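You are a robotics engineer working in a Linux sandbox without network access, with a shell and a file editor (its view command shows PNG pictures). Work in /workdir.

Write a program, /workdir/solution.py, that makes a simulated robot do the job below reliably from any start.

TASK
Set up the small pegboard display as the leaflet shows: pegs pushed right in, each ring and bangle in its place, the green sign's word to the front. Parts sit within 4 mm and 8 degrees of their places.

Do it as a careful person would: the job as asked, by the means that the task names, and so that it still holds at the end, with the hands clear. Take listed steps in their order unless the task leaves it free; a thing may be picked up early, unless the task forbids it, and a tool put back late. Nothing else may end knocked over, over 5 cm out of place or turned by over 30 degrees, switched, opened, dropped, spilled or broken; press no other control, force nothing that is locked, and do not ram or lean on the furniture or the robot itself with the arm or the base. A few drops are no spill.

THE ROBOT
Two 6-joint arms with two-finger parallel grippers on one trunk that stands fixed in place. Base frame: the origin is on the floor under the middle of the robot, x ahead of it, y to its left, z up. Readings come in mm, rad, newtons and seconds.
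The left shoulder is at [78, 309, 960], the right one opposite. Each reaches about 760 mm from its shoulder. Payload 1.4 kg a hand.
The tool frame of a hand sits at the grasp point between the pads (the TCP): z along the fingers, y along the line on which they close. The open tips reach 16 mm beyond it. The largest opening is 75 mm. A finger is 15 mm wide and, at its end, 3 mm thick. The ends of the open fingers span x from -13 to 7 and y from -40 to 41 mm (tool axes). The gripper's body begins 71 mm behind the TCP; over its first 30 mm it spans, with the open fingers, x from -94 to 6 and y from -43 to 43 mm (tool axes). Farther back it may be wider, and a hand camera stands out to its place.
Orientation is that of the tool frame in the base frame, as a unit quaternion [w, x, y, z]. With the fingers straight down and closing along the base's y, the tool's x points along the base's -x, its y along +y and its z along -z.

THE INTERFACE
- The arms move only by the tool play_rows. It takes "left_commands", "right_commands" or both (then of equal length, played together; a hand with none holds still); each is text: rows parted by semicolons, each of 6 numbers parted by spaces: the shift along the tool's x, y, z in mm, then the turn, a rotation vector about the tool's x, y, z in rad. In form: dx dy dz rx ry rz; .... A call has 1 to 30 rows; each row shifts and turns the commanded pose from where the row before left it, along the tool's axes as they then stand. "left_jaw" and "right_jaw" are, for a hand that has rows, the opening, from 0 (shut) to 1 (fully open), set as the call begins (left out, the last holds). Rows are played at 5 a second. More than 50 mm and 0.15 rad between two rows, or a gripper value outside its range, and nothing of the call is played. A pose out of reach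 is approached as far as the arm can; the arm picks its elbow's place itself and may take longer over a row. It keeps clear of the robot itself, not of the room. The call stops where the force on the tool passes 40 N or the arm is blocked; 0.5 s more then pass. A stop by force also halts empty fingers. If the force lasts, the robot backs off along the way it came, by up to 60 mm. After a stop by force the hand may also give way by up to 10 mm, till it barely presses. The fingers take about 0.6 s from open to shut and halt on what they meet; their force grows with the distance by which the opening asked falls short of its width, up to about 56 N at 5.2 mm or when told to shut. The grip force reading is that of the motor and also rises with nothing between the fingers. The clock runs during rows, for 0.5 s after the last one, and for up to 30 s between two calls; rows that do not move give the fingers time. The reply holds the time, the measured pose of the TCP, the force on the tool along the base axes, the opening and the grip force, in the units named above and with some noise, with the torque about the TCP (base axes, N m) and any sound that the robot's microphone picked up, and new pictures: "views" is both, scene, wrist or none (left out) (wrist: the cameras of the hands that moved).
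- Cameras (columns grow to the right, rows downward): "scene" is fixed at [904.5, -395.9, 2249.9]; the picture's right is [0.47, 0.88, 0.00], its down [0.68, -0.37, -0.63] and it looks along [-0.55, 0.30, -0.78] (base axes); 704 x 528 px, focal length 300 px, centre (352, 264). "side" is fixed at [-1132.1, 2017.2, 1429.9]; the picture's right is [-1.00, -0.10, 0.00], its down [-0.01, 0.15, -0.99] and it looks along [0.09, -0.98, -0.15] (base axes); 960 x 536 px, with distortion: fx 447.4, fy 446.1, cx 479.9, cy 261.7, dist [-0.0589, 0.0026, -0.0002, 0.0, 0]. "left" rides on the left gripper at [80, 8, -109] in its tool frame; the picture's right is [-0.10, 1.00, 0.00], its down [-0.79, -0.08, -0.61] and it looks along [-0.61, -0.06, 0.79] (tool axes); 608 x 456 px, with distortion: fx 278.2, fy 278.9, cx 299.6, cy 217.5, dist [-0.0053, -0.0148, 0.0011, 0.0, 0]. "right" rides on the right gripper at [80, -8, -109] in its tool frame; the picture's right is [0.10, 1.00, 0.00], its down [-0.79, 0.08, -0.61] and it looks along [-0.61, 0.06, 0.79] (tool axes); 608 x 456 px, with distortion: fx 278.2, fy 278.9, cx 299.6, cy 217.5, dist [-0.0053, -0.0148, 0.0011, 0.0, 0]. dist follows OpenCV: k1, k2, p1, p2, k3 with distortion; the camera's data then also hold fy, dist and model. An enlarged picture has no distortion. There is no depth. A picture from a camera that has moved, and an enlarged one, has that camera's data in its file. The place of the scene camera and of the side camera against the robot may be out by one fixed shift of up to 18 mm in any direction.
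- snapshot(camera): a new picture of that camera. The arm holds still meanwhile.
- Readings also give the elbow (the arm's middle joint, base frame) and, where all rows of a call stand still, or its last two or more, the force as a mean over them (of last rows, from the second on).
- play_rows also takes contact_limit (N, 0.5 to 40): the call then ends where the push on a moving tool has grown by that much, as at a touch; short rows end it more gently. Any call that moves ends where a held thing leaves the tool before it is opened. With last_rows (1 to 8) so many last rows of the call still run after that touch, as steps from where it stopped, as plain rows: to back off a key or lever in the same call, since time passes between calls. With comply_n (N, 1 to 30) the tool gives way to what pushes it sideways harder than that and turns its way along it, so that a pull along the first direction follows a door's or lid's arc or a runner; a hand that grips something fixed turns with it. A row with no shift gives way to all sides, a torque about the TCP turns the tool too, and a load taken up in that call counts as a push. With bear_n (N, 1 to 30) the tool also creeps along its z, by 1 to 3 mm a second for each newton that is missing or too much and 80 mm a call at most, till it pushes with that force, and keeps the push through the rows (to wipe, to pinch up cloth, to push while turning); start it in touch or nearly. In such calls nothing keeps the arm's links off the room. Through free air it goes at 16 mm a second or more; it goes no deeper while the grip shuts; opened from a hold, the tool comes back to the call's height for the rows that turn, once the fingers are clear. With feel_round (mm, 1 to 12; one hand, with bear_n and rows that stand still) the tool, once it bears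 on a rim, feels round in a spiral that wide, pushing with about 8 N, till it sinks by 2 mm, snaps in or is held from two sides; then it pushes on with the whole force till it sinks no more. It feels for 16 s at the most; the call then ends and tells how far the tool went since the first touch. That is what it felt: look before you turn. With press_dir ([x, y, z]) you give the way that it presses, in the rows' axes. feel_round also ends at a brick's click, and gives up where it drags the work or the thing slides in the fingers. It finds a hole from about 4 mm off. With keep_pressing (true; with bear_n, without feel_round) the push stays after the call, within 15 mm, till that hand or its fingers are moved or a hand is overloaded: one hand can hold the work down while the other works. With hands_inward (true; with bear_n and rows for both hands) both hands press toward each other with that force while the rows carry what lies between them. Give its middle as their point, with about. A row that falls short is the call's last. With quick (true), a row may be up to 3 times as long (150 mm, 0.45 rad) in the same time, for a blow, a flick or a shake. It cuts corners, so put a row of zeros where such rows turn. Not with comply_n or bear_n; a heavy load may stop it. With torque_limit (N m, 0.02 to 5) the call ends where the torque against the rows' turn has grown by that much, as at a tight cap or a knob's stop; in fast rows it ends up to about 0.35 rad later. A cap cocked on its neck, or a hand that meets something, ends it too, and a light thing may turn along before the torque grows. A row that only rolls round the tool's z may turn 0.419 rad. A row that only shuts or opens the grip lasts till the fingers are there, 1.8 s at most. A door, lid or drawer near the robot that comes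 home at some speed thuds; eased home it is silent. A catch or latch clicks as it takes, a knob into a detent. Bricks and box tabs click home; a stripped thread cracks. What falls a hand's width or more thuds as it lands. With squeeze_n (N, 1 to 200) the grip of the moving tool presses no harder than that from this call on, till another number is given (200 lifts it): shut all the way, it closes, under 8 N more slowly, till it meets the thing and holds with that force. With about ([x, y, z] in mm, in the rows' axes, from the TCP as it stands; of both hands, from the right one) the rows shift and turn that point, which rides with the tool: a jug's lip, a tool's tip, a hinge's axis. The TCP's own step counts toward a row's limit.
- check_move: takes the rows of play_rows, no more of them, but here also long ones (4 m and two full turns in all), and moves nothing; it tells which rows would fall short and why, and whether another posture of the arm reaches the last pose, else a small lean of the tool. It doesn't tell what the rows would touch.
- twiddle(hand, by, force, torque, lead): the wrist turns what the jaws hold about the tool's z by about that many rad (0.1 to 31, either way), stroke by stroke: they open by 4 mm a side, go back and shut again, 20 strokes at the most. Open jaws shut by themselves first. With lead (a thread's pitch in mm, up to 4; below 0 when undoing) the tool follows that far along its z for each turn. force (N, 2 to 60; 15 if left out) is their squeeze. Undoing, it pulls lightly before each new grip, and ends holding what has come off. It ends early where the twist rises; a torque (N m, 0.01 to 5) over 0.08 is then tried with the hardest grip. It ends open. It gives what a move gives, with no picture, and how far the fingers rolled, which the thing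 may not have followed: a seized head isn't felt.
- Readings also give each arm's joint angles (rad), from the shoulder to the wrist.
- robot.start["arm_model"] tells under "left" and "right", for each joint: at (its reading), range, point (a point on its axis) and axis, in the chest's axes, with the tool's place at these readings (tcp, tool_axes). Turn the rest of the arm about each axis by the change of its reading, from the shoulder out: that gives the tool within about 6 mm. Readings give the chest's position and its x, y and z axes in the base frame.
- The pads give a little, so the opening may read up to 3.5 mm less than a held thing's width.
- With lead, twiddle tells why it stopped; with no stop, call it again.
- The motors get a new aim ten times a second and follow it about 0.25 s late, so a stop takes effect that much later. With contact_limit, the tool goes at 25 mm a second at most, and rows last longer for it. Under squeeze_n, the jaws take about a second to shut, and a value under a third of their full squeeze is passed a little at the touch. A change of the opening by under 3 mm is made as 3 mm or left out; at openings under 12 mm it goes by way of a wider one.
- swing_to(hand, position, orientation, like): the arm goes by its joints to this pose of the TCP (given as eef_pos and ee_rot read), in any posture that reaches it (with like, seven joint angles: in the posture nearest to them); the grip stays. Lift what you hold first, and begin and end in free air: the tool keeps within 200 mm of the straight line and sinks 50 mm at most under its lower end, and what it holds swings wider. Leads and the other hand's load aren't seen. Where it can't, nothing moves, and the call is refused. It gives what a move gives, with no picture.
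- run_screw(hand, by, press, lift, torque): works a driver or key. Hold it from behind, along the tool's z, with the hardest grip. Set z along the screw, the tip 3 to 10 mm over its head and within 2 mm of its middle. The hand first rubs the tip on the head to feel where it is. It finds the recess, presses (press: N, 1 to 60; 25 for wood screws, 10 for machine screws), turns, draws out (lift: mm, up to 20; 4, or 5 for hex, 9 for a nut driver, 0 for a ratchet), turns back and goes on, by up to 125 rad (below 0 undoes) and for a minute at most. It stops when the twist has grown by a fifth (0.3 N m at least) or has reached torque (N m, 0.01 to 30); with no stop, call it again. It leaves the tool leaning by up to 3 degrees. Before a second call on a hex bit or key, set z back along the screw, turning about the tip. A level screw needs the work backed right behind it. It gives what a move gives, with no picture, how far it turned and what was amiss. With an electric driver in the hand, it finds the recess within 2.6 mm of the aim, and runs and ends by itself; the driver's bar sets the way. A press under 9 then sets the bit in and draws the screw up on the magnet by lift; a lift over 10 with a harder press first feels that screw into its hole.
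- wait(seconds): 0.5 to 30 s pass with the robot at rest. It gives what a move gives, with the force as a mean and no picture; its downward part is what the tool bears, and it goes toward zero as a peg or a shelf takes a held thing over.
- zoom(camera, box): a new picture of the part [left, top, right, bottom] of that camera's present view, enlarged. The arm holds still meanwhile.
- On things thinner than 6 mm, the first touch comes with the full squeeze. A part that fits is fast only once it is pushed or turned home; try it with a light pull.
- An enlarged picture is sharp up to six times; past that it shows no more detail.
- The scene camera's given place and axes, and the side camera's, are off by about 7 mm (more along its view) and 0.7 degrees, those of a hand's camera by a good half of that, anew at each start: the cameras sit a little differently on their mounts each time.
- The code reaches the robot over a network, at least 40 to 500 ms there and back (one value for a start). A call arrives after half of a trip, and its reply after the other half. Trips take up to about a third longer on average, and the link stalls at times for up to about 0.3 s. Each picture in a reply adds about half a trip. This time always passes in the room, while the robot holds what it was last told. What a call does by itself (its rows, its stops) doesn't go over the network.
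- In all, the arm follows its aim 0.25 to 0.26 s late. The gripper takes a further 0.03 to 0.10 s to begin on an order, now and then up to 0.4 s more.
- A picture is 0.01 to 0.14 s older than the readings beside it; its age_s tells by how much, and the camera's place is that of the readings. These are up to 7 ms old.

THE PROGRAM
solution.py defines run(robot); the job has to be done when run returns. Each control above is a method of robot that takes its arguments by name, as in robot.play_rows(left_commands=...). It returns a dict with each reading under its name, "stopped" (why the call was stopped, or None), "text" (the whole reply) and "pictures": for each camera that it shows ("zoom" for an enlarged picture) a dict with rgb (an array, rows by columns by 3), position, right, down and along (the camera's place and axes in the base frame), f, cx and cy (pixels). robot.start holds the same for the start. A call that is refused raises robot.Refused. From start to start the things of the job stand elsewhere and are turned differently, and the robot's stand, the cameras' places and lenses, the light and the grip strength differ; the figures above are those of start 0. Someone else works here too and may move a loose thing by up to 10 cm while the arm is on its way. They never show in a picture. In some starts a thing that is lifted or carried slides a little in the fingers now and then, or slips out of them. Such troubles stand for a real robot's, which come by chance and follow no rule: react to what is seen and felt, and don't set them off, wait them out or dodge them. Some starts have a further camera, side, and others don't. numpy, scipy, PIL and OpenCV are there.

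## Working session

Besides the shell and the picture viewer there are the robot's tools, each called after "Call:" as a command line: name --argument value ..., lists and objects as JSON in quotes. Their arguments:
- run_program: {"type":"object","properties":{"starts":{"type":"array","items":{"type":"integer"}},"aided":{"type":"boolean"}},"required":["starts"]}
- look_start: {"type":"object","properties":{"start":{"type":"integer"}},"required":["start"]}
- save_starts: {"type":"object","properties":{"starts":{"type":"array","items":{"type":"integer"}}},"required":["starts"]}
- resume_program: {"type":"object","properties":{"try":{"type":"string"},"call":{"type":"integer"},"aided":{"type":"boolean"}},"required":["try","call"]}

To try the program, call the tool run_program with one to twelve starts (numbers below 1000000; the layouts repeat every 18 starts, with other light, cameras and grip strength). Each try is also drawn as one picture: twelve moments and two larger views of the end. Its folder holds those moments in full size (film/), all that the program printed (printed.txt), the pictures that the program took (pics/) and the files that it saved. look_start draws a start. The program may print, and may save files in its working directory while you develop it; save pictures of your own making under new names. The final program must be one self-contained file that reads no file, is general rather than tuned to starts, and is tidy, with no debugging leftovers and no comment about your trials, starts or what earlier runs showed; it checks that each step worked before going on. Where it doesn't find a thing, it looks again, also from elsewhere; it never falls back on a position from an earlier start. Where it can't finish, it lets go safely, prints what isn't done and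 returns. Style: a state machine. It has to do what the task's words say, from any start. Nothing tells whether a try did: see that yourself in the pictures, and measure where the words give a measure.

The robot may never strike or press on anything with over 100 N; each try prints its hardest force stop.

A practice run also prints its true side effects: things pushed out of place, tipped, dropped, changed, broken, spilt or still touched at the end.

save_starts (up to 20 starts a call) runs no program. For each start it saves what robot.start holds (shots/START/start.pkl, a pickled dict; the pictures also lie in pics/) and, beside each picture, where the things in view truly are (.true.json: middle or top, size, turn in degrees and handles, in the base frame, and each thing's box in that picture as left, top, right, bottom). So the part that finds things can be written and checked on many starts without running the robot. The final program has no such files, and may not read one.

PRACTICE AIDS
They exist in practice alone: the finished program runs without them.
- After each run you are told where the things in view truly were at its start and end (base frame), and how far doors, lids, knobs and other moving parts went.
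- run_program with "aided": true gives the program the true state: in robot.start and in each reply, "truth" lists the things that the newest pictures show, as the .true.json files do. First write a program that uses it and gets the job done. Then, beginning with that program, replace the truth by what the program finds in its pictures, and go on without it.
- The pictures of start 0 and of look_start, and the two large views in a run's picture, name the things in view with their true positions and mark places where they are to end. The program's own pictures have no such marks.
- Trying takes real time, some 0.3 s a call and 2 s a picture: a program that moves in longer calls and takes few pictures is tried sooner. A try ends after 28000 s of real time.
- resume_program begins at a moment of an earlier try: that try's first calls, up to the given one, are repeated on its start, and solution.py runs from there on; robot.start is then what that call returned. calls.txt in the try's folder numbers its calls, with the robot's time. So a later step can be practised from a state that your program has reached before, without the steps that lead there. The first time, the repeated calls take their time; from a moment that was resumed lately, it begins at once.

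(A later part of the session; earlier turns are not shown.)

```bash
cd /workdir; cat dev/job.py
```

```text
from act import *
from collections import Counter
from contextlib import suppress
from enum import Enum, auto
#BEGIN


# ---------------------------------------------------------------- the job

SURVEY = {
    "right": [[-0.34, -0.23, 2.52, 0.54, 0.75, 1.67], [0.59, 0.58, 1.29, 0.74, 1.14, 1.46],
              [1.01, 0.34, 1.33, 1.12, 1.49, 0.37], [0.29, 0.54, 1.17, 1.2, 1.81, -0.19],
              [0.88, 0.69, 0.84, 1.11, 1.96, -1.36], [0.56, 0.32, 1.38, 1.26, 2.06, -1.69],
              [1.35, -0.16, 2.02, 1.26, 2.31, -1.6], [1.34, -0.8, 2.34, 0.92, 2.13, -1.59],
              [1.1, 0.21, 2.22, 0.79, 2.3, -1.15], [1.24, 0.33, 2.3, -0.3, 2.42, -1.72],
              [0.72, 0.09, 2.54, -0.3, 2.03, -1.58], [0.4, -0.3, 2.2, 0.6, 1.57, 0.0]],
    "left": [[0.39, -0.24, 2.05, 0.85, 2.32, -1.57], [0.22, 0.09, 1.68, 1.29, 2.26, -1.71],
             [-0.62, 0.72, 0.9, 0.99, 1.86, -1.77], [-0.85, 0.55, 1.0, 1.27, 1.69, 0.12],
             [-0.16, 0.28, 1.16, 1.33, 1.53, 0.3], [-1.4, 0.34, 1.31, 1.33, 1.03, 1.41],
             [-0.87, 0.57, 1.12, 0.8, 1.27, 1.72], [-1.3, 0.21, 1.67, 1.27, 0.93, 1.53],
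             [-1.12, 0.48, 2.11, -0.05, 0.72, 1.59], [-1.4, 0.1, 2.35, -0.2, 1.0, 1.3],
             [-1.32, -0.5, 2.25, 1.13, 0.77, 1.6], [-0.7, -0.5, 2.0, 0.9, 1.57, 0.0]]}
# Until the bench has been seen, the arms keep out of where low things, the board and the leaflet may stand.
UNSEEN = [Box(shift(665, 0, 750), (535, 1000, 50)), Box(shift(515, 325, 845), (315, 175, 145)),
          Box(shift(885, 0, 840), (315, 1000, 140))]
PATIENCE = 8
# For things that are lowered into place: the heights (mm) at which they are centred, and the push (N) that seats them.
DESCENTS = {"shelf": ((6, 1.5, -1), 0), "ring": ((20, 13, 6.5, 1.5), 3.5), "cone": ((7, 2.5, -0.5), 1), "bangle": ((3, 0), 0)}
# By how many millimetres and degrees a thing may be off at the first go.
LIMITS = {"peg": (2.0, 6.5), "ring": (2.8, 4.0), "cone": (2.8, 4.5), "bangle": (2.6, 6.5)}


def parked(arm):
    return np.array([0.6 * arm.sign, -0.6, 1.9, 1.2, np.pi / 2, 0])


class Goal:
    """Where a thing is to go: its final pose on another thing, or a pose at which it rests on the bench."""

    def __init__(self, thing, host, local):
        self.thing, self.host, self.local, self.final = thing, host, local, host is not None
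        self.placed, self.done, self.picks, self.misses, self.allowance = False, False, 0, 0, np.zeros(3)

    @property
    def place(self):
        return self.local if self.host is None else self.host.pose @ self.local

    def station(self, board):
        return destination(self.thing, self.place, board) if self.final else lying(self.thing, self.place)

    def aim(self, tool):
        """The shift off its place with which the thing is let go, in the axes of what it goes on.

        The pegs droop, which brings the shelf forward, and a bangle tends toward the side of the camera."""
        if not self.final:
            return np.zeros(3)
        R = self.host.pose[:3, :3]
        if self.thing.family == "bangle":
            return R @ ((self.allowance - 1.6 * R.T @ tool[:3, 0]) * [0, 1, 0])
        return R @ [1.0 * (self.thing.kind == "shelf"), 0, 0]

    def misfit(self):
        """Distance (mm) and angle (degrees) of the thing from its place."""
        off = inv(self.place) @ self.thing.pose
        if isinstance(self.thing.shape, Turned):
            angle = np.degrees(np.arccos(min(abs(off[2, 2]) if self.thing.shape.bore else off[2, 2], 1)))
        else:
            angle = min(np.degrees(np.linalg.norm(log((off @ like)[:3, :3]))) for like in self.thing.likes())
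        return np.linalg.norm(off[:3, 3]), angle

    def sits(self, leniency):
        """Whether the thing is in its place; with a leniency of 1 the limits are nearly those of the task."""
        limits = np.array(LIMITS.get(self.thing.family, (2.8, 6.5)))
        return bool(np.all(self.misfit() < limits + min(leniency, 1) * ((3.8, 7.8) - limits)))


def leaflet(bench):
    """The steps of the leaflet in their order."""
    board, cones, rings = bench.board, bench.all("cone"), bench.all("ring")
    return ([Goal(board, bench.foot, SEAT)]
            + [Goal(peg, board, peg_place(hole)) for peg, hole in zip(bench.all("peg"), PEG_HOLES)]
            + [Goal(bench.shelf, board, SHELF_PLACE)]
            + [goal for ring, cone, recess in zip(rings, cones, RECESSES)
               for goal in (Goal(ring, cone, RING_PLACE), Goal(cone, bench.shelf, recess))]
            + [Goal(bangle, board, bangle_place(bangle.kind)) for bangle in bench.all("bangle")]
            + [Goal(bench.sign, board, SIGN_PLACE)])


class State(Enum):
    SURVEY = auto()
    PREPARE = auto()
    SLIDE = auto()
    CHOOSE = auto()
    PICK = auto()
    CARRY = auto()
    HAND_OVER = auto()
    PLACE = auto()
    PRESS = auto()
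    CHECK = auto()
    RECOVER = auto()
    SEARCH = auto()
    INSPECT = auto()
    FINISH = auto()


class Job:
    """The state machine. Each state is the method of its name and returns the next state."""

    def __init__(self, robot):
        self.arms = left, right = [Arm(robot, "left"), Arm(robot, "right")]
        left.other, right.other = right, left
        self.bench, self.steps = None, []
        self.step = self.goal = self.like = self.meeting = self.viewer = self.trouble = self.missing = None
        self.corners, self.course, self.aside, self.prepared, self.inspected, self.slides = None, [], None, False, False, 0
        self.exits, self.troubles, self.visits = {left: [], right: []}, Counter(), Counter()

    def run(self, state=State.SURVEY):
        while state is not None:
            state = self.enter(state)

    def enter(self, state):
        self.visits[self.step] += 1
        if self.visits[self.step] > 15 * PATIENCE:
            state = State.FINISH
        try:
            return getattr(self, state.name.lower())()
        except Trouble as trouble:
            print("%s: %s" % (state.name.lower(), trouble))
            self.trouble = trouble
            return None if state is State.FINISH else State.RECOVER

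    # ------------------------------------------------------------ helpers of the states

    def withdraw(self, arm):
        """Backs out of a tight place by the way that was noted on coming in."""
        exits, self.exits[arm] = self.exits[arm], []
        for T in exits:
            move(arm, T)

    def park(self, arm):
        self.withdraw(arm)
        if np.abs(arm.q - parked(arm)).max() > 0.15:
            arm.go(parked(arm), self.bench.solids())

    def travel(self, arm, goal):
        """Takes an arm, with what it holds, by a free way to a pose or posture."""
        held = next((t for t in self.bench.things if t.holder is arm), None)
        self.withdraw(arm)
        if not any(t.holder is arm.other for t in self.bench.things):
            self.park(arm.other)
        upright = held.local[:3, 2] if held and (held.kind == "board" or len(self.bench.riders(held)) > 1) else None
        arm.go(goal, self.bench.solids(), 20.0 if held is self.bench.board else 35.0, upright=upright)

    def stand_by(self, arm):
        """Takes the board that an arm holds out of the way."""
        q = upright_postures(arm, self.bench.board.held_by(), [340 * arm.sign])
        if len(q):
            self.travel(arm, q[np.argmax(np.minimum(100 * arm.room(q), arm.clearance(q, self.bench.solids())))])

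    def planned_board(self):
        """The pose that the board has or will have in the foot."""
        if self.bench.board.carrier is self.bench.foot:
            return self.bench.board.pose
        return (standing(self.corners[-1]) if self.corners else self.bench.foot.pose) @ SEAT

    def step_of(self, thing):
        return next(step for step in self.steps if step.thing is thing)

    def transfer(self, ease=0.0):
        """The planner for the thing in turn; if that is only being moved aside, it plans ahead for its real turn."""
        bench, thing, B = self.bench, self.step.thing, self.planned_board()
        if self.aside is None:
            return Transfer(bench, self.arms, thing, self.step.station(B), ease=ease)
        F = B @ inv(SEAT)
        feet = [F] if bench.board.carrier is bench.foot else [F, drifted(F)]
        T = dict(display(bench, F)).get(thing, self.step.place)
        return Transfer(bench, self.arms, thing, destination(thing, T, B), later(bench, feet, thing), ease)

    def approach(self, arm, thing, grip, station, like):
        """Brings the open hand round a thing, looking at it on the way; tells whether it had stayed in its place."""
        self.withdraw(arm)
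        arm.escape(self.bench.solids())
        arm.grip(grip.opening, rows=2)
        seen = thing is self.missing
        for hover in (1, 0):
            before, stops = thing.pose, station().backed(station().poses[like] @ grip.pose)
            if hover:
                self.travel(arm, stops[hover])
                viewer = self.watcher(arm, thing, before, -0.2) if thing is self.bench.board else arm
            else:
                move(arm, stops[hover])
            self.exits[arm] = list(stops[1:])
            shows = (track if hover else sight)(self.bench, thing, [picture(viewer, around(thing, 40 if hover else 15))])
            seen = seen or shows
            if shows is False or not (hover or seen):
                raise Lost(thing)
            if np.linalg.norm(thing.pose[:3, 3] - before[:3, 3]) > 7:
                return False
        tool = station().poses[like] @ grip.pose
        self.exits[arm] = list(station().backed(tool))
        back = unit(self.exits[arm][0][:3, 3] - tool[:3, 3])
        if thing.kind == "foot":
            close_in(arm, moved(tool, 8 * back), 2 * back)
            move(arm, tool, 4.0, learn=0)
        else:
            close_in(arm, tool, 3 * back)
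        return True

    def inspect_hand(self, thing):
        """Measures how a thing sits in the hand. The board is too near the hand's camera for that."""
        view = picture(thing.holder, around(thing, 10))
        if not holds(thing.holder, thing.grip):
            raise Lost(thing)
        if thing is not self.bench.board:
            track(self.bench, thing, [view])
        bear(self.bench, thing)

    def view_from(self, point, direction, distance, screens):
        """Brings the camera of an empty hand to see a point from about a direction; returns that arm."""
        free = [arm for arm in self.arms if not any(t.holder is arm for t in self.bench.things)]
        for arm in sorted(free, key=lambda a: np.linalg.norm(a.base[:3, 3] - point - distance * unit(direction))):
            q = vantage(arm, point, direction, distance, self.bench.solids(), screens)
            if q is not None:
                self.travel(arm, q)
                return arm
        raise Trouble("no camera gets the view that is needed")

    def watcher(self, arm, thing, T, slant=0.4):
        """Brings the other hand's camera to face the board or the sign at T, which an arm's own camera sees only edge-on."""
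        other, tall = arm.other, thing is self.bench.board
        front = T[:3, 0] * np.sign(T[:3, 0] @ (other.base - T)[:3, 3])
        direction = front + slant * other.sign * np.cross(front, UP) + (0.5 if tall else 0.1) * UP
        q = vantage(other, apply(T, (0, 0, -60 if tall else -30)), direction, 290.0, self.bench.solids(), [])
        if q is None:
            raise Trouble("the other hand cannot see the %s" % thing.kind)
        self.withdraw(other)
        other.go(q, self.bench.solids())
        return other

    def observe(self, viewer, goal, again=False):
        """Measures a thing near its place and the thing that it goes on, both in one picture; tells whether it shows."""
        thing, host, bench = goal.thing, goal.host, self.bench
        points = np.vstack([around(thing, 8), apply(goal.place, CORNERS * (thing.shape.half + 8))])
        if host is bench.board:
            span = [9, 135, 90] if thing is bench.sign else [9, 55, 55]
            points = np.vstack([points, apply(host.pose, CORNERS * span + goal.local[:3, 3] * [0, 1, 1])])
        if host is bench.shelf:
            points = np.vstack([points, around(host, 4)])
        view = picture(viewer, points)
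        if thing.holder and not holds(thing.holder, thing.grip):
            raise Lost(thing)
        for bearer in (bench.board, bench.shelf):
            if host in bench.riders(bearer)[1:]:
                sight(bench, bearer, [view])
        if host is not None and track(bench, host, [view], 2.5 if again and host.kind == "cone" else 6.0) is False:
            raise Lost(host)
        shows = track(bench, thing, [view])
        if thing.holder and shows is False:
            raise Lost(thing)
        return shows

    # ------------------------------------------------------------ the states

    def survey(self):
        left, right = self.arms
        rounds, views = self.troubles[None], []
        if not rounds:
            left.follow([left.q - [0, 0.3, 0, 0, 0, 0]])
        left.go(parked(left), UNSEEN)
        for arm in (right, left):
            for q in SURVEY[arm.name]:
                # Each further round looks from somewhat other places.
                others = q + np.random.default_rng(rounds).normal(0, 0.12 * (rounds > 0), (40, 6))
                good = (arm.clearance(others, UNSEEN) > 15) & (arm.room(others) > 0.1) & (arm.apart(others) > 50)
                arm.go(others[good.argmax()] if good.any() else q, UNSEEN)
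                views.append(picture(arm))
            arm.go(parked(arm), UNSEEN)
        calibrate(views)
        balance(views)
        things = [Thing(kind, T) for kind, T in inventory(views)]
        missing = Counter({kind: COUNTS.get(kind, 1) for kind in KINDS}) - Counter(t.kind for t in things)
        if missing:
            raise Trouble("not seen: " + ", ".join(missing))
        self.bench = Bench(things, views)
        self.steps = leaflet(self.bench)
        for arm in self.arms:
            arm.postures = easy_postures(arm)
        return State.PREPARE

    def prepare(self):
        """Gets the foot to where the arms reach all of the display, and fetches what the display would shut in."""
        bench, here = self.bench, spot_of(self.bench.foot.pose)
        self.step, self.aside = self.steps[0], None
        for lead in self.arms[::side_of(bench.foot.pose) if self.slides else 1]:
            if self.corners is None:
                self.corners = foot_plan(bench, lead, 0.6 + 0.2 * self.slides)
        if self.corners is None:
            raise Trouble("there is no place for the foot at which the arms reach all of the display")
        while self.corners and np.all(np.abs(spot_gap(here, self.corners[0])) < np.array([5, 7, 2]) * (1 + self.slides / 10)):
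            self.corners.pop(0)
        self.course = [here]
        for corner in self.corners:
            self.course += list(sweep(self.course[-1], corner)[1:])
        blocked = in_the_way(bench, rim_gaps([self.course[2:]]), 8)[1] if len(self.course) > 2 else {}
< truncated lines 305-369 >
...     self.step.picks += 1
        cost, arm, grip, like = plan.pick() if self.aside is None else (np.inf, None, None, None)
        if arm is None:
            cost, arm, grip, like = plan.by_rest(self.aside).pick()
        if arm is None:
            raise Trouble("no hand can take the %s" % thing.kind)
        if not self.approach(arm, thing, grip, lambda: source(bench, thing)[0], like):
            return State.PICK
        station = source(bench, thing)[0]
        arm.grip(0, grip.squeeze)
        if not holds(arm, grip):
            arm.grip(grip.opening)
            raise Lost(thing)
        attach(bench, thing, station.poses[like], arm, grip)
        self.step.placed = self.step.done = False
        self.exits[arm] = [moved(arm.pose, d) for d in station.way]
        self.withdraw(arm)
        return State.CARRY

    def carry(self):
        """Measures how the thing sits in the hand and decides how it gets on from there."""
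        thing, plan = self.step.thing, self.transfer(min(0.7 + self.troubles[self.step] / 4, 1.2))
        arm = thing.holder
        self.inspect_hand(thing)
        state = self.aside is None and self.prepared and self.way_on(plan)
        if not state and thing is self.bench.board:
            self.prepared, self.corners, self.troubles[self.step] = False, None, self.troubles[self.step] + 1
            self.stand_by(arm)
            return State.PREPARE if self.troubles[self.step] < PATIENCE else State.FINISH
        state = state or self.way_on(plan.by_rest(self.aside))
        if not state:
            raise Trouble("the %s cannot be set down" % thing.kind)
        return state

    def way_on(self, plan):
        """The state that takes the held thing on to the goal of a transfer, if there is one."""
        thing = plan.thing
        costs = plan.placing(thing.holder, [thing.held_by()])[0]
        if np.isfinite(costs.min()):
            like = int(costs.argmin())
            self.goal, self.like = (self.step, like) if plan.final else (Goal(thing, None, plan.goal.poses[like]), 0)
            return State.PLACE
        cost, *self.meeting = plan.handing(thing.holder, thing.held_by())
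        return State.HAND_OVER if np.isfinite(cost) else None

    def hand_over(self):
        bench, thing, (posture, grip, like) = self.bench, self.step.thing, self.meeting
        giver, taker = thing.holder, thing.holder.other
        self.travel(giver, posture)
        self.inspect_hand(thing)
        tool = thing.pose @ like @ grip.pose
        taker.grip(grip.opening, rows=2)
        self.travel(taker, tool @ shift(z=-55))
        self.exits[taker] = [tool @ shift(z=-55)]
        if thing is not bench.board and not track(bench, thing, [picture(taker, around(thing, 10))]):
            raise Lost(thing)
        tool = thing.pose @ like @ grip.pose
        close_in(taker, tool, -3 * tool[:3, 2], 1.0)
        taker.grip(0)
        if not holds(taker, grip):
            taker.grip(grip.opening)
            raise Trouble("the other hand misses the %s" % thing.kind)
        opening, self.exits[taker] = thing.grip.opening, []
        attach(bench, thing, thing.pose @ like, taker, grip)
        unload(giver)
        taker.rest()
        giver.grip(opening)
        self.exits[giver] = [giver.pose @ shift(z=-55)]
        self.park(giver)
        return State.CARRY

    def place(self):
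        bench, goal, thing = self.bench, self.goal, self.goal.thing
        arm = thing.holder

        def station():
            return goal.station(self.planned_board())

        def stops():
            return [moved(station().poses[self.like] @ inv(thing.local), d) for d in station().way]

        self.travel(arm, stops()[1])
        viewer = self.watcher(arm, thing, goal.place) if goal.final and thing.kind in ("board", "sign") else arm
        planned = thing.local
        self.observe(viewer, goal)
        if differ(planned, thing.local, 10, 10):
            raise Trouble("the %s has shifted in the hand" % thing.kind)
        self.exits[arm], first = stops()[1:], goal.place
        move(arm, stops()[0])
        for _ in range(3):
            self.observe(viewer, goal, True)
            if differ(first, goal.place, 9, 180):
                raise Trouble("the place of the %s has moved" % thing.kind)
            if np.linalg.norm(thing.pose[:3, 3] - (stops()[0] @ thing.local)[:3, 3]) < 4.0:
                break
            arm.settle(stops()[0], thing.local[:3, 3], 1.5, 30.0)
        self.exits[arm] = stops()
        place = moved(station().poses[self.like], goal.aim(arm.pose))
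        if goal.final and thing is bench.board:
            seat_board(arm, thing, place)
            self.observe(viewer, goal)
            if differ(thing.pose, goal.place, 7, 4):
                raise Trouble("the board has not gone into the slot")
        elif goal.final and thing is bench.sign:
            seat_sign(arm, thing, place)
            self.centre_sign(arm, viewer, goal)
        elif goal.final and thing.kind == "peg":
            seat_peg(bench, arm, thing, lambda: station().poses[self.like])
        else:
            lower(arm, thing, place, *DESCENTS[thing.family] if goal.final else ())
        unload(arm)
        arm.rest()
        if thing.kind in LEANS and not goal.final:
            thing.put(shift(*apply(thing.pose, thing.shape.z[0] * UP)[:2], TABLE - thing.shape.z[0]))
        else:
            thing.put(goal.place if goal.final and thing.kind != "peg" else thing.pose, goal.host)
        goal.placed, self.inspected, self.viewer = True, False, viewer
        self.exits[arm] = list(station().backed(arm.pose))
        arm.grip(thing.grip.opening)
        if goal.final and thing.kind == "peg":
            return State.PRESS
        self.withdraw(arm)
        if goal.final:
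            return State.CHECK
        self.viewer = None
        if self.observe(arm, goal) is False:
            raise Lost(thing)
        return State.CHOOSE

    def press(self):
        """Pushes a peg right in, with the hand that has just had it if there is one."""
        bench, step, arm = self.bench, self.step, self.viewer
        if arm is None or not self.exits[arm]:
            cost, arm, grip, like = self.transfer().pick()
            if arm is None:
                raise Trouble("no hand gets at the peg")
            station = source(bench, step.thing)[0]
            hovers = list(station.backed(station.poses[like] @ grip.pose))
            self.travel(arm, hovers[1])
            self.exits[arm] = hovers
            self.observe(arm, step)
        press_peg(bench, arm, step.thing, step.place, min(1.5 * step.misses, 4))
        step.thing.put(step.place, step.host)
        self.withdraw(arm)
        self.viewer, self.inspected = arm, False
        return State.CHECK

    def centre_sign(self, arm, viewer, goal):
        """Slides the sign along the board's edge to the middle and presses it down."""
        sign = goal.thing
        for _ in range(3):
            self.observe(viewer, goal)
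            off = (inv(goal.place) @ sign.pose)[:3, 3]
            if off[2] > 7:
                raise Trouble("the sign does not straddle the board")
            if abs(off[1]) < 1.0:
                break
            axes = goal.place[:3, :3].T
            arm.settle(moved(goal.place @ inv(sign.local), UP), sign.local[:3, 3], 0.7, 40.0, axes * [[0.3], [1], [0.3]], 6)
        arm.forces = {"press": (sign.local[:3, 3], -3 * UP)}
        arm.rest()

    def check(self):
        """Measures whether a thing that has been let go sits in its place. A cone shows that only from the front."""
        step, thing, viewer, self.viewer = self.step, self.step.thing, self.viewer, None
        if viewer is None or thing.kind == "cone" or not self.observe(viewer, step):
            direction = self.planned_board()[:3, :3] @ (-1, 0.5 * (-1) ** self.troubles[step], 0.6)
            viewer = self.view_from(step.place[:3, 3], direction, 220.0, self.bench.screens(thing, step.host))
            if not self.observe(viewer, step):
                raise Lost(thing)
        step.done = step.sits(step.misses / 4) or step.misses >= 6
        return State.CHOOSE if step.done else self.redo(step)

    def redo(self, step):
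        print("the %s is off by %.1f mm and %.0f degrees" % (step.thing.kind, *step.misfit()))
        self.step, step.done, step.misses = step, False, step.misses + 1
        step.placed = step.thing.kind == "peg" and step.misfit()[0] < 13
        step.allowance = np.clip(step.allowance - 0.6 * (inv(step.host.pose) @ step.thing.pose - step.local)[:3, 3], -3, 3)
        return State.PRESS if step.placed else State.CHOOSE

    def inspect(self):
        """Measures all mounted parts with both cameras at once; those that seem amiss are checked again."""
        bench, board, seen = self.bench, self.bench.board, {}
        self.step = None
        for arm in self.arms:
            self.park(arm)
        for arm in self.arms:
            direction = board.pose[:3, :3] @ (-1, 0.55 * arm.sign, 0.4)
            q = vantage(arm, apply(board.pose, (-30, 0, 15)), direction, 290.0, bench.solids(), TRUNK)
            if q is not None:
                arm.go(q, bench.solids())
                if not track(bench, board, [picture(arm, around(board, 10))]):
                    raise Lost(board)
                seen[arm] = board.pose
        for step in [s for s in self.steps[1:] if s.done and seen]:
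            for thing in [step.host] * (step.thing.kind == "ring") + [step.thing]:
                if step.thing.kind != "cone":
                    views = [picture(arm, around(thing, 14)).corrected(board.pose @ inv(B)) for arm, B in seen.items()]
                    shows = track(bench, thing, views)
            if shows is False or not step.sits(0.6):
                step.done, step.misses = False, max(step.misses, 3)
        self.inspected = True
        return State.CHOOSE

    def recover(self):
        """Backs out, and goes on from where things now are."""
        self.troubles[self.step] += 1
        if self.troubles[self.step] > PATIENCE:
            return State.FINISH
        if self.bench is None:
            return State.SURVEY
        for thing in [t for t in self.bench.things if t.holder]:
            arm = thing.holder
            arm.forces.pop("press", None)
            arm.rest(2)
            if not holds(arm, thing.grip):
                self.let_go(thing)
                step, self.trouble = self.step_of(thing), Lost(thing)
                if step.misfit()[0] < 20:
                    thing.put(step.place, step.host)
                    step.placed = True
        for arm in self.arms:
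            self.withdraw(arm)
        self.viewer = None
        if isinstance(self.trouble, Lost) and not self.trouble.thing.holder:
            self.missing = self.trouble.thing
            return State.SEARCH
        return self.resume()

    def resume(self):
        return State.CARRY if self.step and self.step.thing.holder else State.CHOOSE

    def search(self):
        """Looks for a missing thing: at its place if it was mounted, round about, and then all over the bench."""
        bench = self.bench
        thing = bench.board if self.missing is bench.board.carrier else self.missing
        if thing.carrier is not None and self.still_mounted(thing):
            return self.resume()
        here = np.r_[thing.pose[:2, 3], TABLE + KINDS[thing.kind][2][0][1]]
        rise, distance = (0.4, 330.0) if thing is bench.board else (1.0, 260.0)
        near = tuple(here[[0, 0, 1, 1]] + np.array([-1, 1, -1, 1]) * (130 + thing.shape.half.max()))
        close = [(here, direction) for direction in ((-0.3, 0, rise), (-0.6, -0.7, rise), (-0.6, 0.7, rise))]
        wide = [(np.array([x, y, TABLE]), (-0.3, -y / 600, 1)) for y in (-330, -110, 110, 330) for x in (300, 600)]
        views = []
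        for area, lookouts in ((near, close), (BENCH, wide)):
            for point, direction in lookouts:
                with suppress(Trouble):
                    views.append(picture(self.view_from(point, direction, distance, bench.screens(thing))))
            if views and relocate(bench, thing, views, area):
                break
        else:
            raise Lost(thing)
        for step in self.steps:
            if step.thing is thing and thing.carrier is None:
                step.placed = step.done = False
        if thing is bench.foot and bench.board.carrier is not thing:
            self.prepared, self.corners = False, None
        self.missing = next((t for t in bench.riders(thing)[1:] if thing.carrier is None and not track(bench, t, views)), None)
        if self.missing is None:
            self.missing = thing
            return self.resume()
        return State.SEARCH

    def still_mounted(self, thing):
        """Looks from the front whether a thing is at its place after all."""
        bench = self.bench
        bearers = [t for t in (bench.board, bench.shelf, *bench.all("cone")) if thing in bench.riders(t)[1:]]
        for side in (0.1, -0.6, 0.6):
            with suppress(Trouble):
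                direction = self.planned_board()[:3, :3] @ (-1, side, 0.5)
                arm = self.view_from(thing.pose[:3, 3], direction, 290.0, bench.screens(thing, *bearers))
                shows = [track(bench, t, [picture(arm, around(t, 25))]) for t in bearers + [thing]]
                if shows[-1]:
                    return True
        return False

    def finish(self):
        """Sets down whatever is still held, takes the hands away and tells what is left undone."""
        for thing in [t for t in (self.bench.things if self.bench else []) if t.holder]:
            self.let_go(thing)
        for arm in self.arms if self.bench else []:
            with suppress(Trouble):
                self.park(arm)
        for step in self.steps:
            if not (step.done and step.sits(1)):
                print("not done: the %s is not in its place" % step.thing.kind)

    def let_go(self, thing):
        """Opens the hand that has had a thing; unless it is empty, that is done at a free place on the bench."""
        arm = thing.holder
        if arm.gap > 3:
            with suppress(Trouble):
                self.put_down(thing)
        thing.put(thing.pose)
        unload(arm)
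        arm.grip(thing.grip.opening)

    def put_down(self, thing):
        bench, arm = self.bench, thing.holder
        places = [bench.racked] if thing is bench.board else free_spots(thing, bench.solids(), bench.foot.pose)
        rests = Station([T @ thing.likes() for T in places], [42 * UP])
        costs = rate(arm, [thing.held_by()], rests, bench.solids(), 1.2)[0]
        if np.isfinite(costs.min(initial=np.inf)):
            self.travel(arm, moved(rests.poses[costs.argmin()] @ inv(thing.local), 42 * UP))
            lower(arm, thing, rests.poses[costs.argmin()])
            self.exits[arm] = list(rests.backed(arm.pose))


def run(robot):
    Job(robot).run()
```

```bash
cd /workdir; sed -n 300,372p dev/job.py; cat tmp/show.sh tmp/why.py
```

```text
            self.corners.pop(0)
        self.course = [here]
        for corner in self.corners:
            self.course += list(sweep(self.course[-1], corner)[1:])
        blocked = in_the_way(bench, rim_gaps([self.course[2:]]), 8)[1] if len(self.course) > 2 else {}
        F, keep_out = standing(self.course[-1]), [Box(S, FOOT.half + 10) for S in standing(self.course[::-2])]
        for step in sorted(self.steps[1:], key=lambda s: not blocked.get(s.thing, False)):
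            if blocked.get(step.thing) or (step.picks < 2 and taking(bench, self.arms, F, step.thing) > SHUT_IN):
                if Transfer(bench, self.arms, step.thing, None, ease=0.5).can_take():
                    self.step, self.aside = step, keep_out
                    return State.PICK
        self.prepared = not self.corners
        return State.CHOOSE if self.prepared else State.SLIDE

    def slide(self):
        bench, foot = self.bench, self.bench.foot
        self.slides += 1
        arm, grip, n = stroke(bench, self.arms, self.course)
        corners, self.corners = self.corners, None
        if arm is None or self.slides > 3 * PATIENCE:
            raise Trouble("no hand can slide the foot")
        if self.approach(arm, foot, grip, lambda: Station(foot.pose, [0 * UP]), 0):
            arm.grip(0)
            if holds(arm, grip):
                drag(arm, foot, grip, self.course[:n])
            unload(arm)
            arm.grip(grip.opening)
            self.exits[arm] = [moved(arm.pose, d) for d in ABOVE]
            self.withdraw(arm)
            if not track(bench, foot, [picture(arm)]):
                raise Lost(foot)
            if np.all(np.abs(spot_gap(spot_of(foot.pose), self.course[n - 1])) < (15, 15, 8)):
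                passed = [any(np.allclose(spot_gap(c, spot), 0) for spot in self.course[:n]) for c in corners[:-1]]
                self.corners = corners[sum(passed):]
        return State.PREPARE

    def choose(self):
        if not self.prepared:
            return State.PREPARE
        self.step, self.aside = next((s for s in self.steps if not s.done), None), None
        if self.step is not None and self.step.placed:
            return State.CHECK
        # Once the bangles hang, the parts under them are out of reach.
        if not self.inspected and (self.step is None or self.step.thing is self.bench.all("bangle")[0]):
            return State.INSPECT
        if self.step is None:
            return State.FINISH
        thing, host = self.step.thing, self.step.host
        if thing.kind == "ring" and self.stands_badly(host):
            self.step, self.aside = self.step_of(host), []
        elif thing.kind == "shelf" and self.bench.riders(thing)[1:]:
            self.step, self.aside = self.step_of(self.bench.riders(thing)[1]), []
        elif thing.kind == "board" and self.bench.riders(thing)[1:]:
            return State.FINISH
        return State.CARRY if self.step.thing.holder else State.PICK

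    def stands_badly(self, cone):
        """Whether a cone had better be moved before it gets its ring."""
        bench, step = self.bench, self.step_of(cone)
        if cone.carrier is not None or cone.toppled:
            return True
        if step.picks > 2:
            return False
        plan = Transfer(bench, self.arms, cone, step.station(bench.board.pose))
        cost = plan.going_on([cone.pose])[0]
        return cost > 5 and plan.by_rest().pick()[0] < cost

    def pick(self):
        bench, thing, plan = self.bench, self.step.thing, self.transfer(min(self.troubles[self.step] / 2, 1))
        self.step.picks += 1
        cost, arm, grip, like = plan.pick() if self.aside is None else (np.inf, None, None, None)
        if arm is None:
            cost, arm, grip, like = plan.by_rest(self.aside).pick()
#!/bin/bash
# condensed log: show.sh RUN [from call]
awk -v c=${2:-0} -F'[][]' '$2>=c' /workdir/runs/$1/log.txt | grep -v "CARRY\|CHOOSE\|  grip\|  by " | sed 's/  */ /g; s/ sight//' | cut -c1-150
"why is a station infeasible for a grip"
from lg import *
np.set_printoptions(precision=2,suppress=True,linewidth=200)
def why(arm,grip,station,solids,top=3):
    tools=station.poses@grip.pose; stops=station.stops(tools); q=arm.solve(stops); room=arm.room(q)
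    free=arm.clearances(q,solids,grip.opening,np.zeros((0,4)))
    jump=np.abs(q-q[0]).max((0,2))
    score=np.minimum(room.min(0)*50,free.min((0,2)))
    for k in np.argsort(-score)[:top]:
        i=np.unravel_index(free[:,k].argmin(),free[:,k].shape)
        s=solids[i[1]-3] if i[1]>2 else None
        print('  like',k,'room',room[:,k],'free',free[:,k].min(1),'jump %.2f'%jump[k],'worst',i[1],'' if s is None else (type(s).__name__,getattr(s,'half',None),s.pose[:3,3] if hasattr(s,'pose') else ''))
if __name__=='__main__':
    j,state,E,m=at(sys.argv[1],int(sys.argv[2])); print(state,m,spot_of(j.bench.foot.pose))
    th=j.step.thing; plan=j.transfer()
    if th.holder:
        arm=th.holder; g=Grip(inv(th.local),th.grip.opening,th.grip.width)
        print('measured'); why(arm,g,plan.goal,plan.later)
        print('nominal'); why(arm,th.grip,plan.goal,plan.later)
        print(plan.placing(arm,[g]).min(),plan.placing(arm,[th.grip]).min(),plan.handing(arm,g)[0],plan.handing(arm,th.grip)[0])
    else:
        st,grips=source(j.bench,th)
        for arm in j.arms:
            for n,g in enumerate(grips):
                print(arm.name,n,end=''); why(arm,g,st,plan.solids,1)
```

```bash
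cd /workdir; cat dev/act.py
```

```text
from plan import *
#BEGIN


# ---------------------------------------------------------------- looking

# How freely a mounted thing may shift (mm) along and turn (degrees) about the display's axes.
PLAY = {"board": (3, 3, 1, 0.3, 1.5, 1), "peg": (4, 0.3, 0.3, 0.1, 1.2, 0.8), "shelf": (3, 0.7, 0.7, 0.5, 2, 1),
        "cone": (2, 2, 0.7, 2, 2, 0.1), "ring": (0.7, 0.7, 2.5, 4, 4, 0.1), "bangle": (4, 1, 0.7, 0.1, 3, 5),
        "sign": (0.7, 4, 1.5, 1.5, 2, 0.5)}


class Lost(Trouble):
    """A thing is not where it was thought to be."""

    def __init__(self, thing):
        super().__init__("the %s is not where it was" % thing.kind)
        self.thing = thing


def around(thing, margin):
    return apply(thing.pose, CORNERS * (thing.shape.half + margin))


def picture(arm, points=None):
    """A picture from the hand at rest, enlarged round some points if they are given."""
    arm.rest(2)
    if points is not None:
        wide = View(arm, arm.robot.start["pictures"][arm.name])
        pixels = np.clip(wide.project(points), 0, wide.size)
        half = np.clip(np.max(np.ptp(pixels, axis=0) / wide.size), 1 / 6, 1) * wide.size / 2
        middle = np.clip((pixels.min(0) + pixels.max(0)) / 2, half, wide.size - half)
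        if half[0] < 0.42 * wide.size[0]:
            box = [int(v) for v in np.r_[middle - half, middle + half]]
            return View(arm, arm.robot.zoom(camera=arm.name, box=box)["pictures"]["zoom"])
    return View(arm, arm.robot.snapshot(camera=arm.name)["pictures"][arm.name])


def looseness(bench, thing, viewer, reach):
    """How freely a thing may shift (mm) and turn (degrees) along and about the axes of a frame, and that frame."""
    if thing.holder:
        play = {"peg": (1.2, 0.6, 1.2, 2.5, 5, 0.1), "bangle": (2, 0.8, 2, 4, 2.5, 1.5)}.get(thing.family, (2, 0.8, 2, 1.5, 2.5, 1.5))
        return play if thing.holder is viewer else (2, 2, 2, 1.5, 1.5, 1.5), thing.holder.pose @ shift(z=8)
    if thing.carrier is None:
        return resting_play(thing.kind, thing.pose, reach)
    pivot = apply(thing.pose, {"board": (0, 0, -105), "peg": (0, 0, 28)}.get(thing.family, (0, 0, 0)))
    scale = max(reach / 9, 1) ** np.array([1, 1, 0, 0, 0, 1]) if thing is bench.board else 1
    return np.multiply(PLAY[thing.family], scale), pose(bench.foot.pose[:3, :3], pivot)


def sight(bench, thing, views, reach=6.0):
    """Refits a thing where it is thought to be; tells whether the pictures bear it out, or None if it is hidden."""
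    ringed = thing.kind == "cone" and len(bench.riders(thing)) > 1
    T, screens = thing.pose, bench.screens(*bench.riders(thing) if ringed else [thing], size=0)
    play, frame = looseness(bench, thing, views[0].arm, reach)

    def variants(best):
        """Other poses to start from: a held thing may have swivelled or slid between the pads, long things also fit
        fairly well when slid along, a cone may stand on the rim of its recess, and holes are found only from close by."""
        S, slips = best.pose, []
        if thing.holder and (thing.kind == "peg" or best.merit < 0.7):
            slips = [turn("y", a) for a in (-16, -8, 8, 16)]
            if best.merit < 0.7:
                slips += [turn("y", a) for a in (-32, -24, 24, 32)] + [shift(-6), shift(6), shift(z=6), shift(z=12)]
            slips = [frame @ slip @ inv(frame) @ T for slip in slips]
        if thing.kind == "peg":
            return slips + [S @ shift(z=z) for z in (-5, 5)]
        if thing.kind == "cone" and thing.carrier is bench.shelf:
            return [T @ shift(z=-22) @ turn(axis, a) @ shift(z=24) for axis in "xy" for a in (-9, 9)]
        if thing.carrier is bench.foot:
            ticks = 7 * np.arange(-(reach // 7), reach // 7 + 1)
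            return [T @ shift(x, y) for x in ticks for y in ticks]
        slides = (-30, -20, -10, 10, 20, 30) if thing.carrier is None else (-6, 6) * (thing.kind == "sign")
        return slips + [S @ shift(y=y) for y in slides if thing.shape.half[1] > 60]

    found = careful_fit(*((RINGED, None) if ringed else (thing.shape, thing.colour)), T, views, play, reach, screens, frame, variants)
    if found.seen < 24:
        return None
    if found.merit < 0.5 or (found.support < 0.45 and found.edges < (0.65 if thing.holder else 0.75)):
        return False
    if thing.holder is views[0].arm and thing.kind != "peg":
        # A part that is half hidden is measured worse than it was in free air.
        thing.seen = max(thing.seen, found.seen)
        if found.seen < 0.8 * thing.seen and np.linalg.norm(found.pose[:3, 3] - T[:3, 3]) < 4:
            return True
    if thing.carrier is bench.foot:
        bench.foot.put(standing(spot_of(found.pose @ inv(SEAT))))
    thing.put(found.pose, thing.carrier)
    return True


def track(bench, thing, views, reach=6.0):
    """Sights a thing, and widens the search as long as the pictures speak against it."""
    shows = sight(bench, thing, views, reach)
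    if shows is False and reach < (20 if thing.shape.half.max() > 100 else 12):
        return track(bench, thing, views, reach + min(reach, 8) + 2)
    return shows


def relocate(bench, thing, views, area):
    """Searches an area of the bench for a thing that has been moved or has fallen; tells whether it was found."""
    others = [t.pose[:3, 3] for t in bench.things if t is not thing and t.kind == thing.kind]
    screens, best, T = bench.screens(*bench.riders(thing)), 0.55, None
    for way in range(len(KINDS[thing.kind][2])):
        for found in find(thing.kind, views, area, len(others) + 1, screens, way=way):
            if all(np.linalg.norm(found.pose[:3, 3] - p) > 15 for p in others):
                fits = [refine(thing.kind, found.pose, [view], screens, 3.0) for view in views]
                support = sum(f.support * f.seen for f in fits) / (sum(f.seen for f in fits) + 15)
                if support > best:
                    best, T = support, found.pose
    if T is None:
        return False
    if thing.kind == "sign":
        T = faced(T, views, screens)
    if thing.carrier is bench.foot:
        T = max(T @ thing.likes(), key=lambda S: S[:3, 0] @ thing.pose[:3, 0])
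        bench.foot.put(standing(spot_of(T @ inv(SEAT))))
    thing.put(T, bench.foot if thing.carrier is bench.foot else None)
    return True


def vantage(arm, point, direction, distance, solids, screens):
    """A posture from which the hand's camera sees a point from about a direction and a distance."""
    random = np.random.default_rng(2)
    n = 4000
    back = unit(unit(np.array(direction, float)) + random.normal(0, 0.3, (n, 3)))
    away = distance * random.uniform(0.8, 1.4, n)
    across = unit(np.cross(back, random.normal(0, 1, (n, 3))))
    cameras = np.tile(np.eye(4), (n, 1, 1))
    cameras[:, :3] = np.stack([across, np.cross(-back, across), -back, point + away[:, None] * back], -1)
    q = arm.solve(cameras @ turn("x", -20) @ inv(arm.mount))
    cost = np.sum((back - unit(np.array(direction, float))) ** 2, 1) * 8 + np.log(away / distance) ** 2 * 6 + 0.1 * np.abs(q[:, 5])
    order = np.array([k for k in np.argsort(cost) if arm.room(q[k]) > 0.08][:300], int)
    if len(order):
        order = order[(arm.clearance(q[order], solids) > 24) & (arm.apart(q[order]) > 40)]
    for k in order:
        if not hidden(cameras[k, :3, 3], point[None], screens)[0]:
            return q[k]
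    return None


# ---------------------------------------------------------------- handling

FRICTION = 0.42
WEIGHTS = {"foot": 7.5, "board": 5.7, "shelf": 0.65, "sign": 0.9, "bangle": 0.2}


def holds(arm, grip):
    return grip.width - 4.5 < arm.gap < grip.width + 3


def attach(bench, thing, T, arm, grip):
    """Notes that an arm has taken a thing which lay at T; the pads have centred it."""
    local = inv(arm.pose) @ T
    local[1, 3] -= apply(local, grip.pose[:3, 3])[1]
    thing.put(arm.pose @ local, arm)
    thing.grip, thing.seen = grip, 0
    thing.tried[arm, grip] += 1
    bear(bench, thing)


def bear(bench, thing):
    """Has the arm allow for the bulk and the weight of what it holds."""
    arm = thing.holder
    arm.load = np.vstack([rider.balls(inv(arm.pose) @ rider.pose) for rider in bench.riders(thing)])
    arm.forces = {"weight": (thing.local[:3, 3], WEIGHTS.get(thing.family, 0.1) * UP)}


def unload(arm):
    arm.load, arm.forces = np.zeros((0, 4)), {}


def move(arm, goal, step=15.0, **options):
    """Moves straight to a pose; a stop on the way is a trouble."""
    if not arm.line(goal, step, **options) or arm.short_of(goal):
        raise Trouble("the %s arm was held up" % arm.name)


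def yield_to(arm, goal, step=4.0):
    """Aims at a pose without leading the joints, so that what the hand touches can guide it."""
    if not arm.send(arm.spaced([arm.aim(arm.to_read(arm.solve(goal)))], step)):
        raise Trouble("the %s arm was stopped" % arm.name)


def close_in(arm, goal, by, tolerance=1.2):
    """Brings the fingers exactly to a pose, coming from a shift of some millimetres."""
    move(arm, moved(goal, by), 10.0)
    arm.settle(goal, (0, 0, 10), tolerance, 25.0)


def tilted(thing, place, vertex, shift_by, about_x, about_y):
    """The tool pose with the held thing near its place, tilted about one of its vertices."""
    return place @ pose(p=np.add(vertex, shift_by)) @ turn("x", about_x) @ turn("y", about_y) @ pose(p=-vertex) @ inv(thing.local)


def seat_board(arm, board, place):
    """Puts one corner of the tilted board into the slot, against its corner, and then rights the board."""
    vertex = np.array([-9, 130 * arm.sign, -117.5])
    tip, weight = apply(board.local, vertex), arm.forces["weight"]

    def at(x, y, depth, about_x, about_y):
        return tilted(board, place, vertex, (x, y * arm.sign, 28 - depth), -about_x * arm.sign, -about_y)

    move(arm, at(4, -5, -8, 3, 10))
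    arm.settle(at(4, -5, -8, 3, 10), tip, 1.5, 100)
    move(arm, at(4, -5, 8, 3, 10), 3.0, learn=0)
    arm.forces["press"] = (tip, place[:3, :3] @ [-1.5, 1.5 * arm.sign, -1.5])
    for step in ((8, 3, 10), (9, 3, 7), (11, 3, 4), (13, 3, 2), (14, 3, 0), (15, 2, 0), (17, 1, 0), (22, 0, 0), (30, 0, 0)):
        yield_to(arm, at(0, 0, *step))
    arm.forces = {"weight": weight}
    yield_to(arm, at(0, 0, 40, 0, 0))
    arm.forces = {"press": (np.zeros(3), -12 * UP)}
    arm.rest()


def seat_sign(arm, sign, place):
    """Lays the front lip of the tilted sign against the board's face and then rights the sign."""
    side = np.sign(inv(sign.local)[1, 3] - 100 * inv(sign.local)[1, 2] + 1e-6)
    vertex = np.array([-9.8, 70 * side, -22.3])
    tip = apply(sign.local, vertex)

    def at(x, depth, about_x, about_y):
        return tilted(sign, place, vertex, (x, 0, 14 - depth), -about_x * side, -about_y)

    move(arm, at(-5, -4, 2, 13))
    arm.settle(at(-5, -4, 2, 13), tip, 0.8, 70)
    for step in ((-5, 5.5, 2, 13), (3.5, 6, 2, 13), (3.5, 6.5, 2, 7), (3, 7.5, 2, 2), (3, 8, 2, 0), (2, 9, 1, 0),
                 (1.5, 11, 0, 0), (0.8, 13, 0, 0)):
        move(arm, at(*step), 3.0, learn=0)


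def give(bench, peg):
    """How far the board may lean back at the height of a peg before it stands firm."""
    return 2.0 + 0.03 * (peg.pose[2, 3] - bench.foot.pose[2, 3])


def sunk(peg, view, place):
    """How deep a peg is in its hole, told by how much of its thin end shows against the board."""
    near, z = unit(apply(inv(peg.pose), view.eye) * [1, 1, 0]), np.arange(23.5, 38.6, 0.5)
    lines = [apply(peg.pose, 4.9 * near + z[:, None] * UP), apply(peg.pose, 7 * near + (z[:, None] - 22) * UP),
             apply(place, circle(21.5 * UP, *np.eye(3)[:2], 15.0, len(z))[0])]
    end, body, board = tint(view.sample(view.blurred(0.5), np.array(lines))) * [0.3, 1, 1]
    showing = np.linalg.norm(end - np.median(board, 0), axis=1) - np.linalg.norm(end - np.median(body, 0), axis=1)
    return 38.8 - z[np.cumsum(np.r_[0, showing[:-1]]).argmax()]


def wiggle(arm, point, start, end, across, sway, phase=0.0, rows=28):
    """Goes from one pose to another while the wrist sways a point of the tool to all sides in the plane of two axes."""
    n = np.arange(1, rows + 1)
    heading, size = phase + np.pi * n / rows, sway * np.sin(np.pi * n / 3.5)
    path = arm.solve(np.array([moved(end, max(0, 1 - 1.4 * k / rows) * (start - end)[:3, 3]) for k in n]))
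    levers = across @ jacobian(arm.base, arm.q, apply(arm.pose, point))[:3, 3:5]
    path[:, 3:5] += np.c_[np.cos(heading), np.sin(heading)] * size[:, None] @ np.linalg.pinv(levers, 0.15).T
    if not arm.send(arm.lead(path)[0][1::2]):
        raise Trouble("the %s arm was stopped" % arm.name)


def seat_peg(bench, arm, peg, place):
    """Rubs the peg's tip lightly on the hole and works it in; after a miss it backs off and aims anew.

    place() gives the peg's present place. Positions are those of the tip, from the mouth of the hole."""
    def at(position):
        return place() @ pose(p=position - 17.3 * UP) @ inv(peg.local)

    def tip():
        return apply(peg.local, (0, 0, 38.8))

    def look():
        view = picture(arm, apply(peg.pose, CORNERS * [60, 60, 42] + [0, 0, 10]))
        if not holds(arm, peg.grip):
            raise Lost(peg)
        if not track(bench, bench.board, [view]):
            raise Lost(bench.board)
        sight(bench, peg, [view], 4.0)
        return view, apply(inv(place()) @ arm.pose, tip()) - 21.5 * UP

    # One camera tells the distance along its line of sight least well; a touch shows where the face seems to be.
    face, drift = -0.9, np.zeros(3)
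    for attempt in range(7):
        move(arm, at(-5 * UP), 6.0, learn=0)
        ray = 21.5 * UP - apply(inv(place()), look()[0].eye)
        mouth = face * ray / ray[2]
        arm.settle(at(mouth - 1.5 * UP), tip(), 0.7, 20.0, tries=7)
        start, reached, stalls = mouth - drift, 0.0, 0
        arm.forces["press"] = (tip(), 1.0 * place()[:3, 2])
        while stalls < (3 if reached else 1):
            end = start + UP * (min(6.5, 17.5 - reached) if reached else give(bench, peg) / 2)
            wiggle(arm, tip(), at(start), at(end), place()[:3, :2].T, 3.3 + 0.3 * attempt + stalls, 0.9 * (attempt + stalls))
            view, start = look()
            depth = sunk(peg, view, place())
            if min(depth, start[2] + 1.5) > 12:
                return
            stalls, reached = (0, depth) if depth > max(reached + 1, 2.9) else (stalls + 1, reached)
        del arm.forces["press"]
        move(arm, moved(arm.pose, -(reached + 4) * place()[:3, 2]), 3.0, learn=0)
        if not reached:
            face = (face + np.clip(start[2], -2.5, 1.5)) / 2
            drift = np.clip(0.5 * drift + 0.3 * (start - mouth), -2, 2) * [1, 1, 0]
    raise Trouble("a peg does not find its hole")


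def press_peg(bench, arm, peg, place, extra):
    """Pushes a peg right in with the tips of the shut fingers, which sway so that it does not bind."""
    axis, R, tip = place[:3, 2], arm.pose[:3, :3], np.array([5.0, 0, 16])
    home = pose(R, apply(place, (0, 0, -39)) - 1.5 * UP - R @ tip)
    clear = moved(home, (min((inv(place) @ peg.pose)[2, 3], 0) - 3.5) * axis)
    move(arm, moved(clear, -7 * axis))
    arm.grip(0, rows=4)
    arm.settle(clear, tip, 1.0, 10.0)
    wiggle(arm, tip, clear, moved(home, (0.6 * give(bench, peg) + extra) * axis), place[:3, :2].T, 1.5, rows=21)


def lower(arm, thing, place, heights=(4.0, 0.0), push=0.0):
    """Brings the held thing down to its place, centring it at each of some heights, and pushes it on (N)."""
    goal, middle = place @ inv(thing.local), thing.local[:3, 3]
    move(arm, moved(goal, (heights[0] + 2) * UP), 6.0)
    for height in heights:
        miss = arm.settle(moved(goal, height * UP), middle, 0.7, 30.0, np.diag([1, 1, 0.6]), 12 if height > 0 else 3)
        if miss > (2.5 + 0.1 * height if height > 0 else 4.0):
            raise Trouble("the %s does not come down to its place" % thing.kind)
    if push:
        arm.forces["press"] = (middle, -push * UP)
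        arm.rest(3)


def drag(arm, foot, grip, way):
    """Slides the pinched foot along a way of spots. The arm bears part of its weight and makes up for the friction."""
    soles, ahead, aim = CORNERS[::2] * [50, 135, 17], np.zeros(3), spot_of(foot.pose)
    local = inv(arm.pose) @ foot.pose
    lift = 3.0 if abs(grip.pose[1, 3]) > 60 else 5.0
    shares = np.maximum(WEIGHTS["foot"] - lift * (1 + soles[:, 1] * grip.pose[1, 3] / 135 ** 2), 0) / 4
    for spot in list(way[4:-2:4]) + [way[-1]] * 3:
        headings = unit(apply(standing(spot), soles) - apply(foot.pose, soles))
        arm.forces = dict(enumerate(zip(apply(local, soles), FRICTION * shares[:, None] * headings)))
        arm.forces["weight"] = (np.array([0, 0, 12.0]), lift * UP)
        path = arm.solve(standing(sweep(aim, spot + ahead)[1:]) @ inv(local))
        if arm.room(path).min() < -0.02 or not arm.follow(path, 6.0, learn=0):
            return
        aim = spot + ahead
        foot.put(standing(spot_of(arm.pose @ local)))
        lag = spot_gap(spot_of(foot.pose), spot)
        if not holds(arm, grip) or np.any(np.abs(lag) > [35, 35, 14]):
            return
        if np.all(spot == way[-1]) and np.all(np.abs(lag) < [3, 4, 1.2]):
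            return
        ahead = np.clip(ahead + 0.8 * lag, [-20, -20, -10], [20, 20, 10])
```

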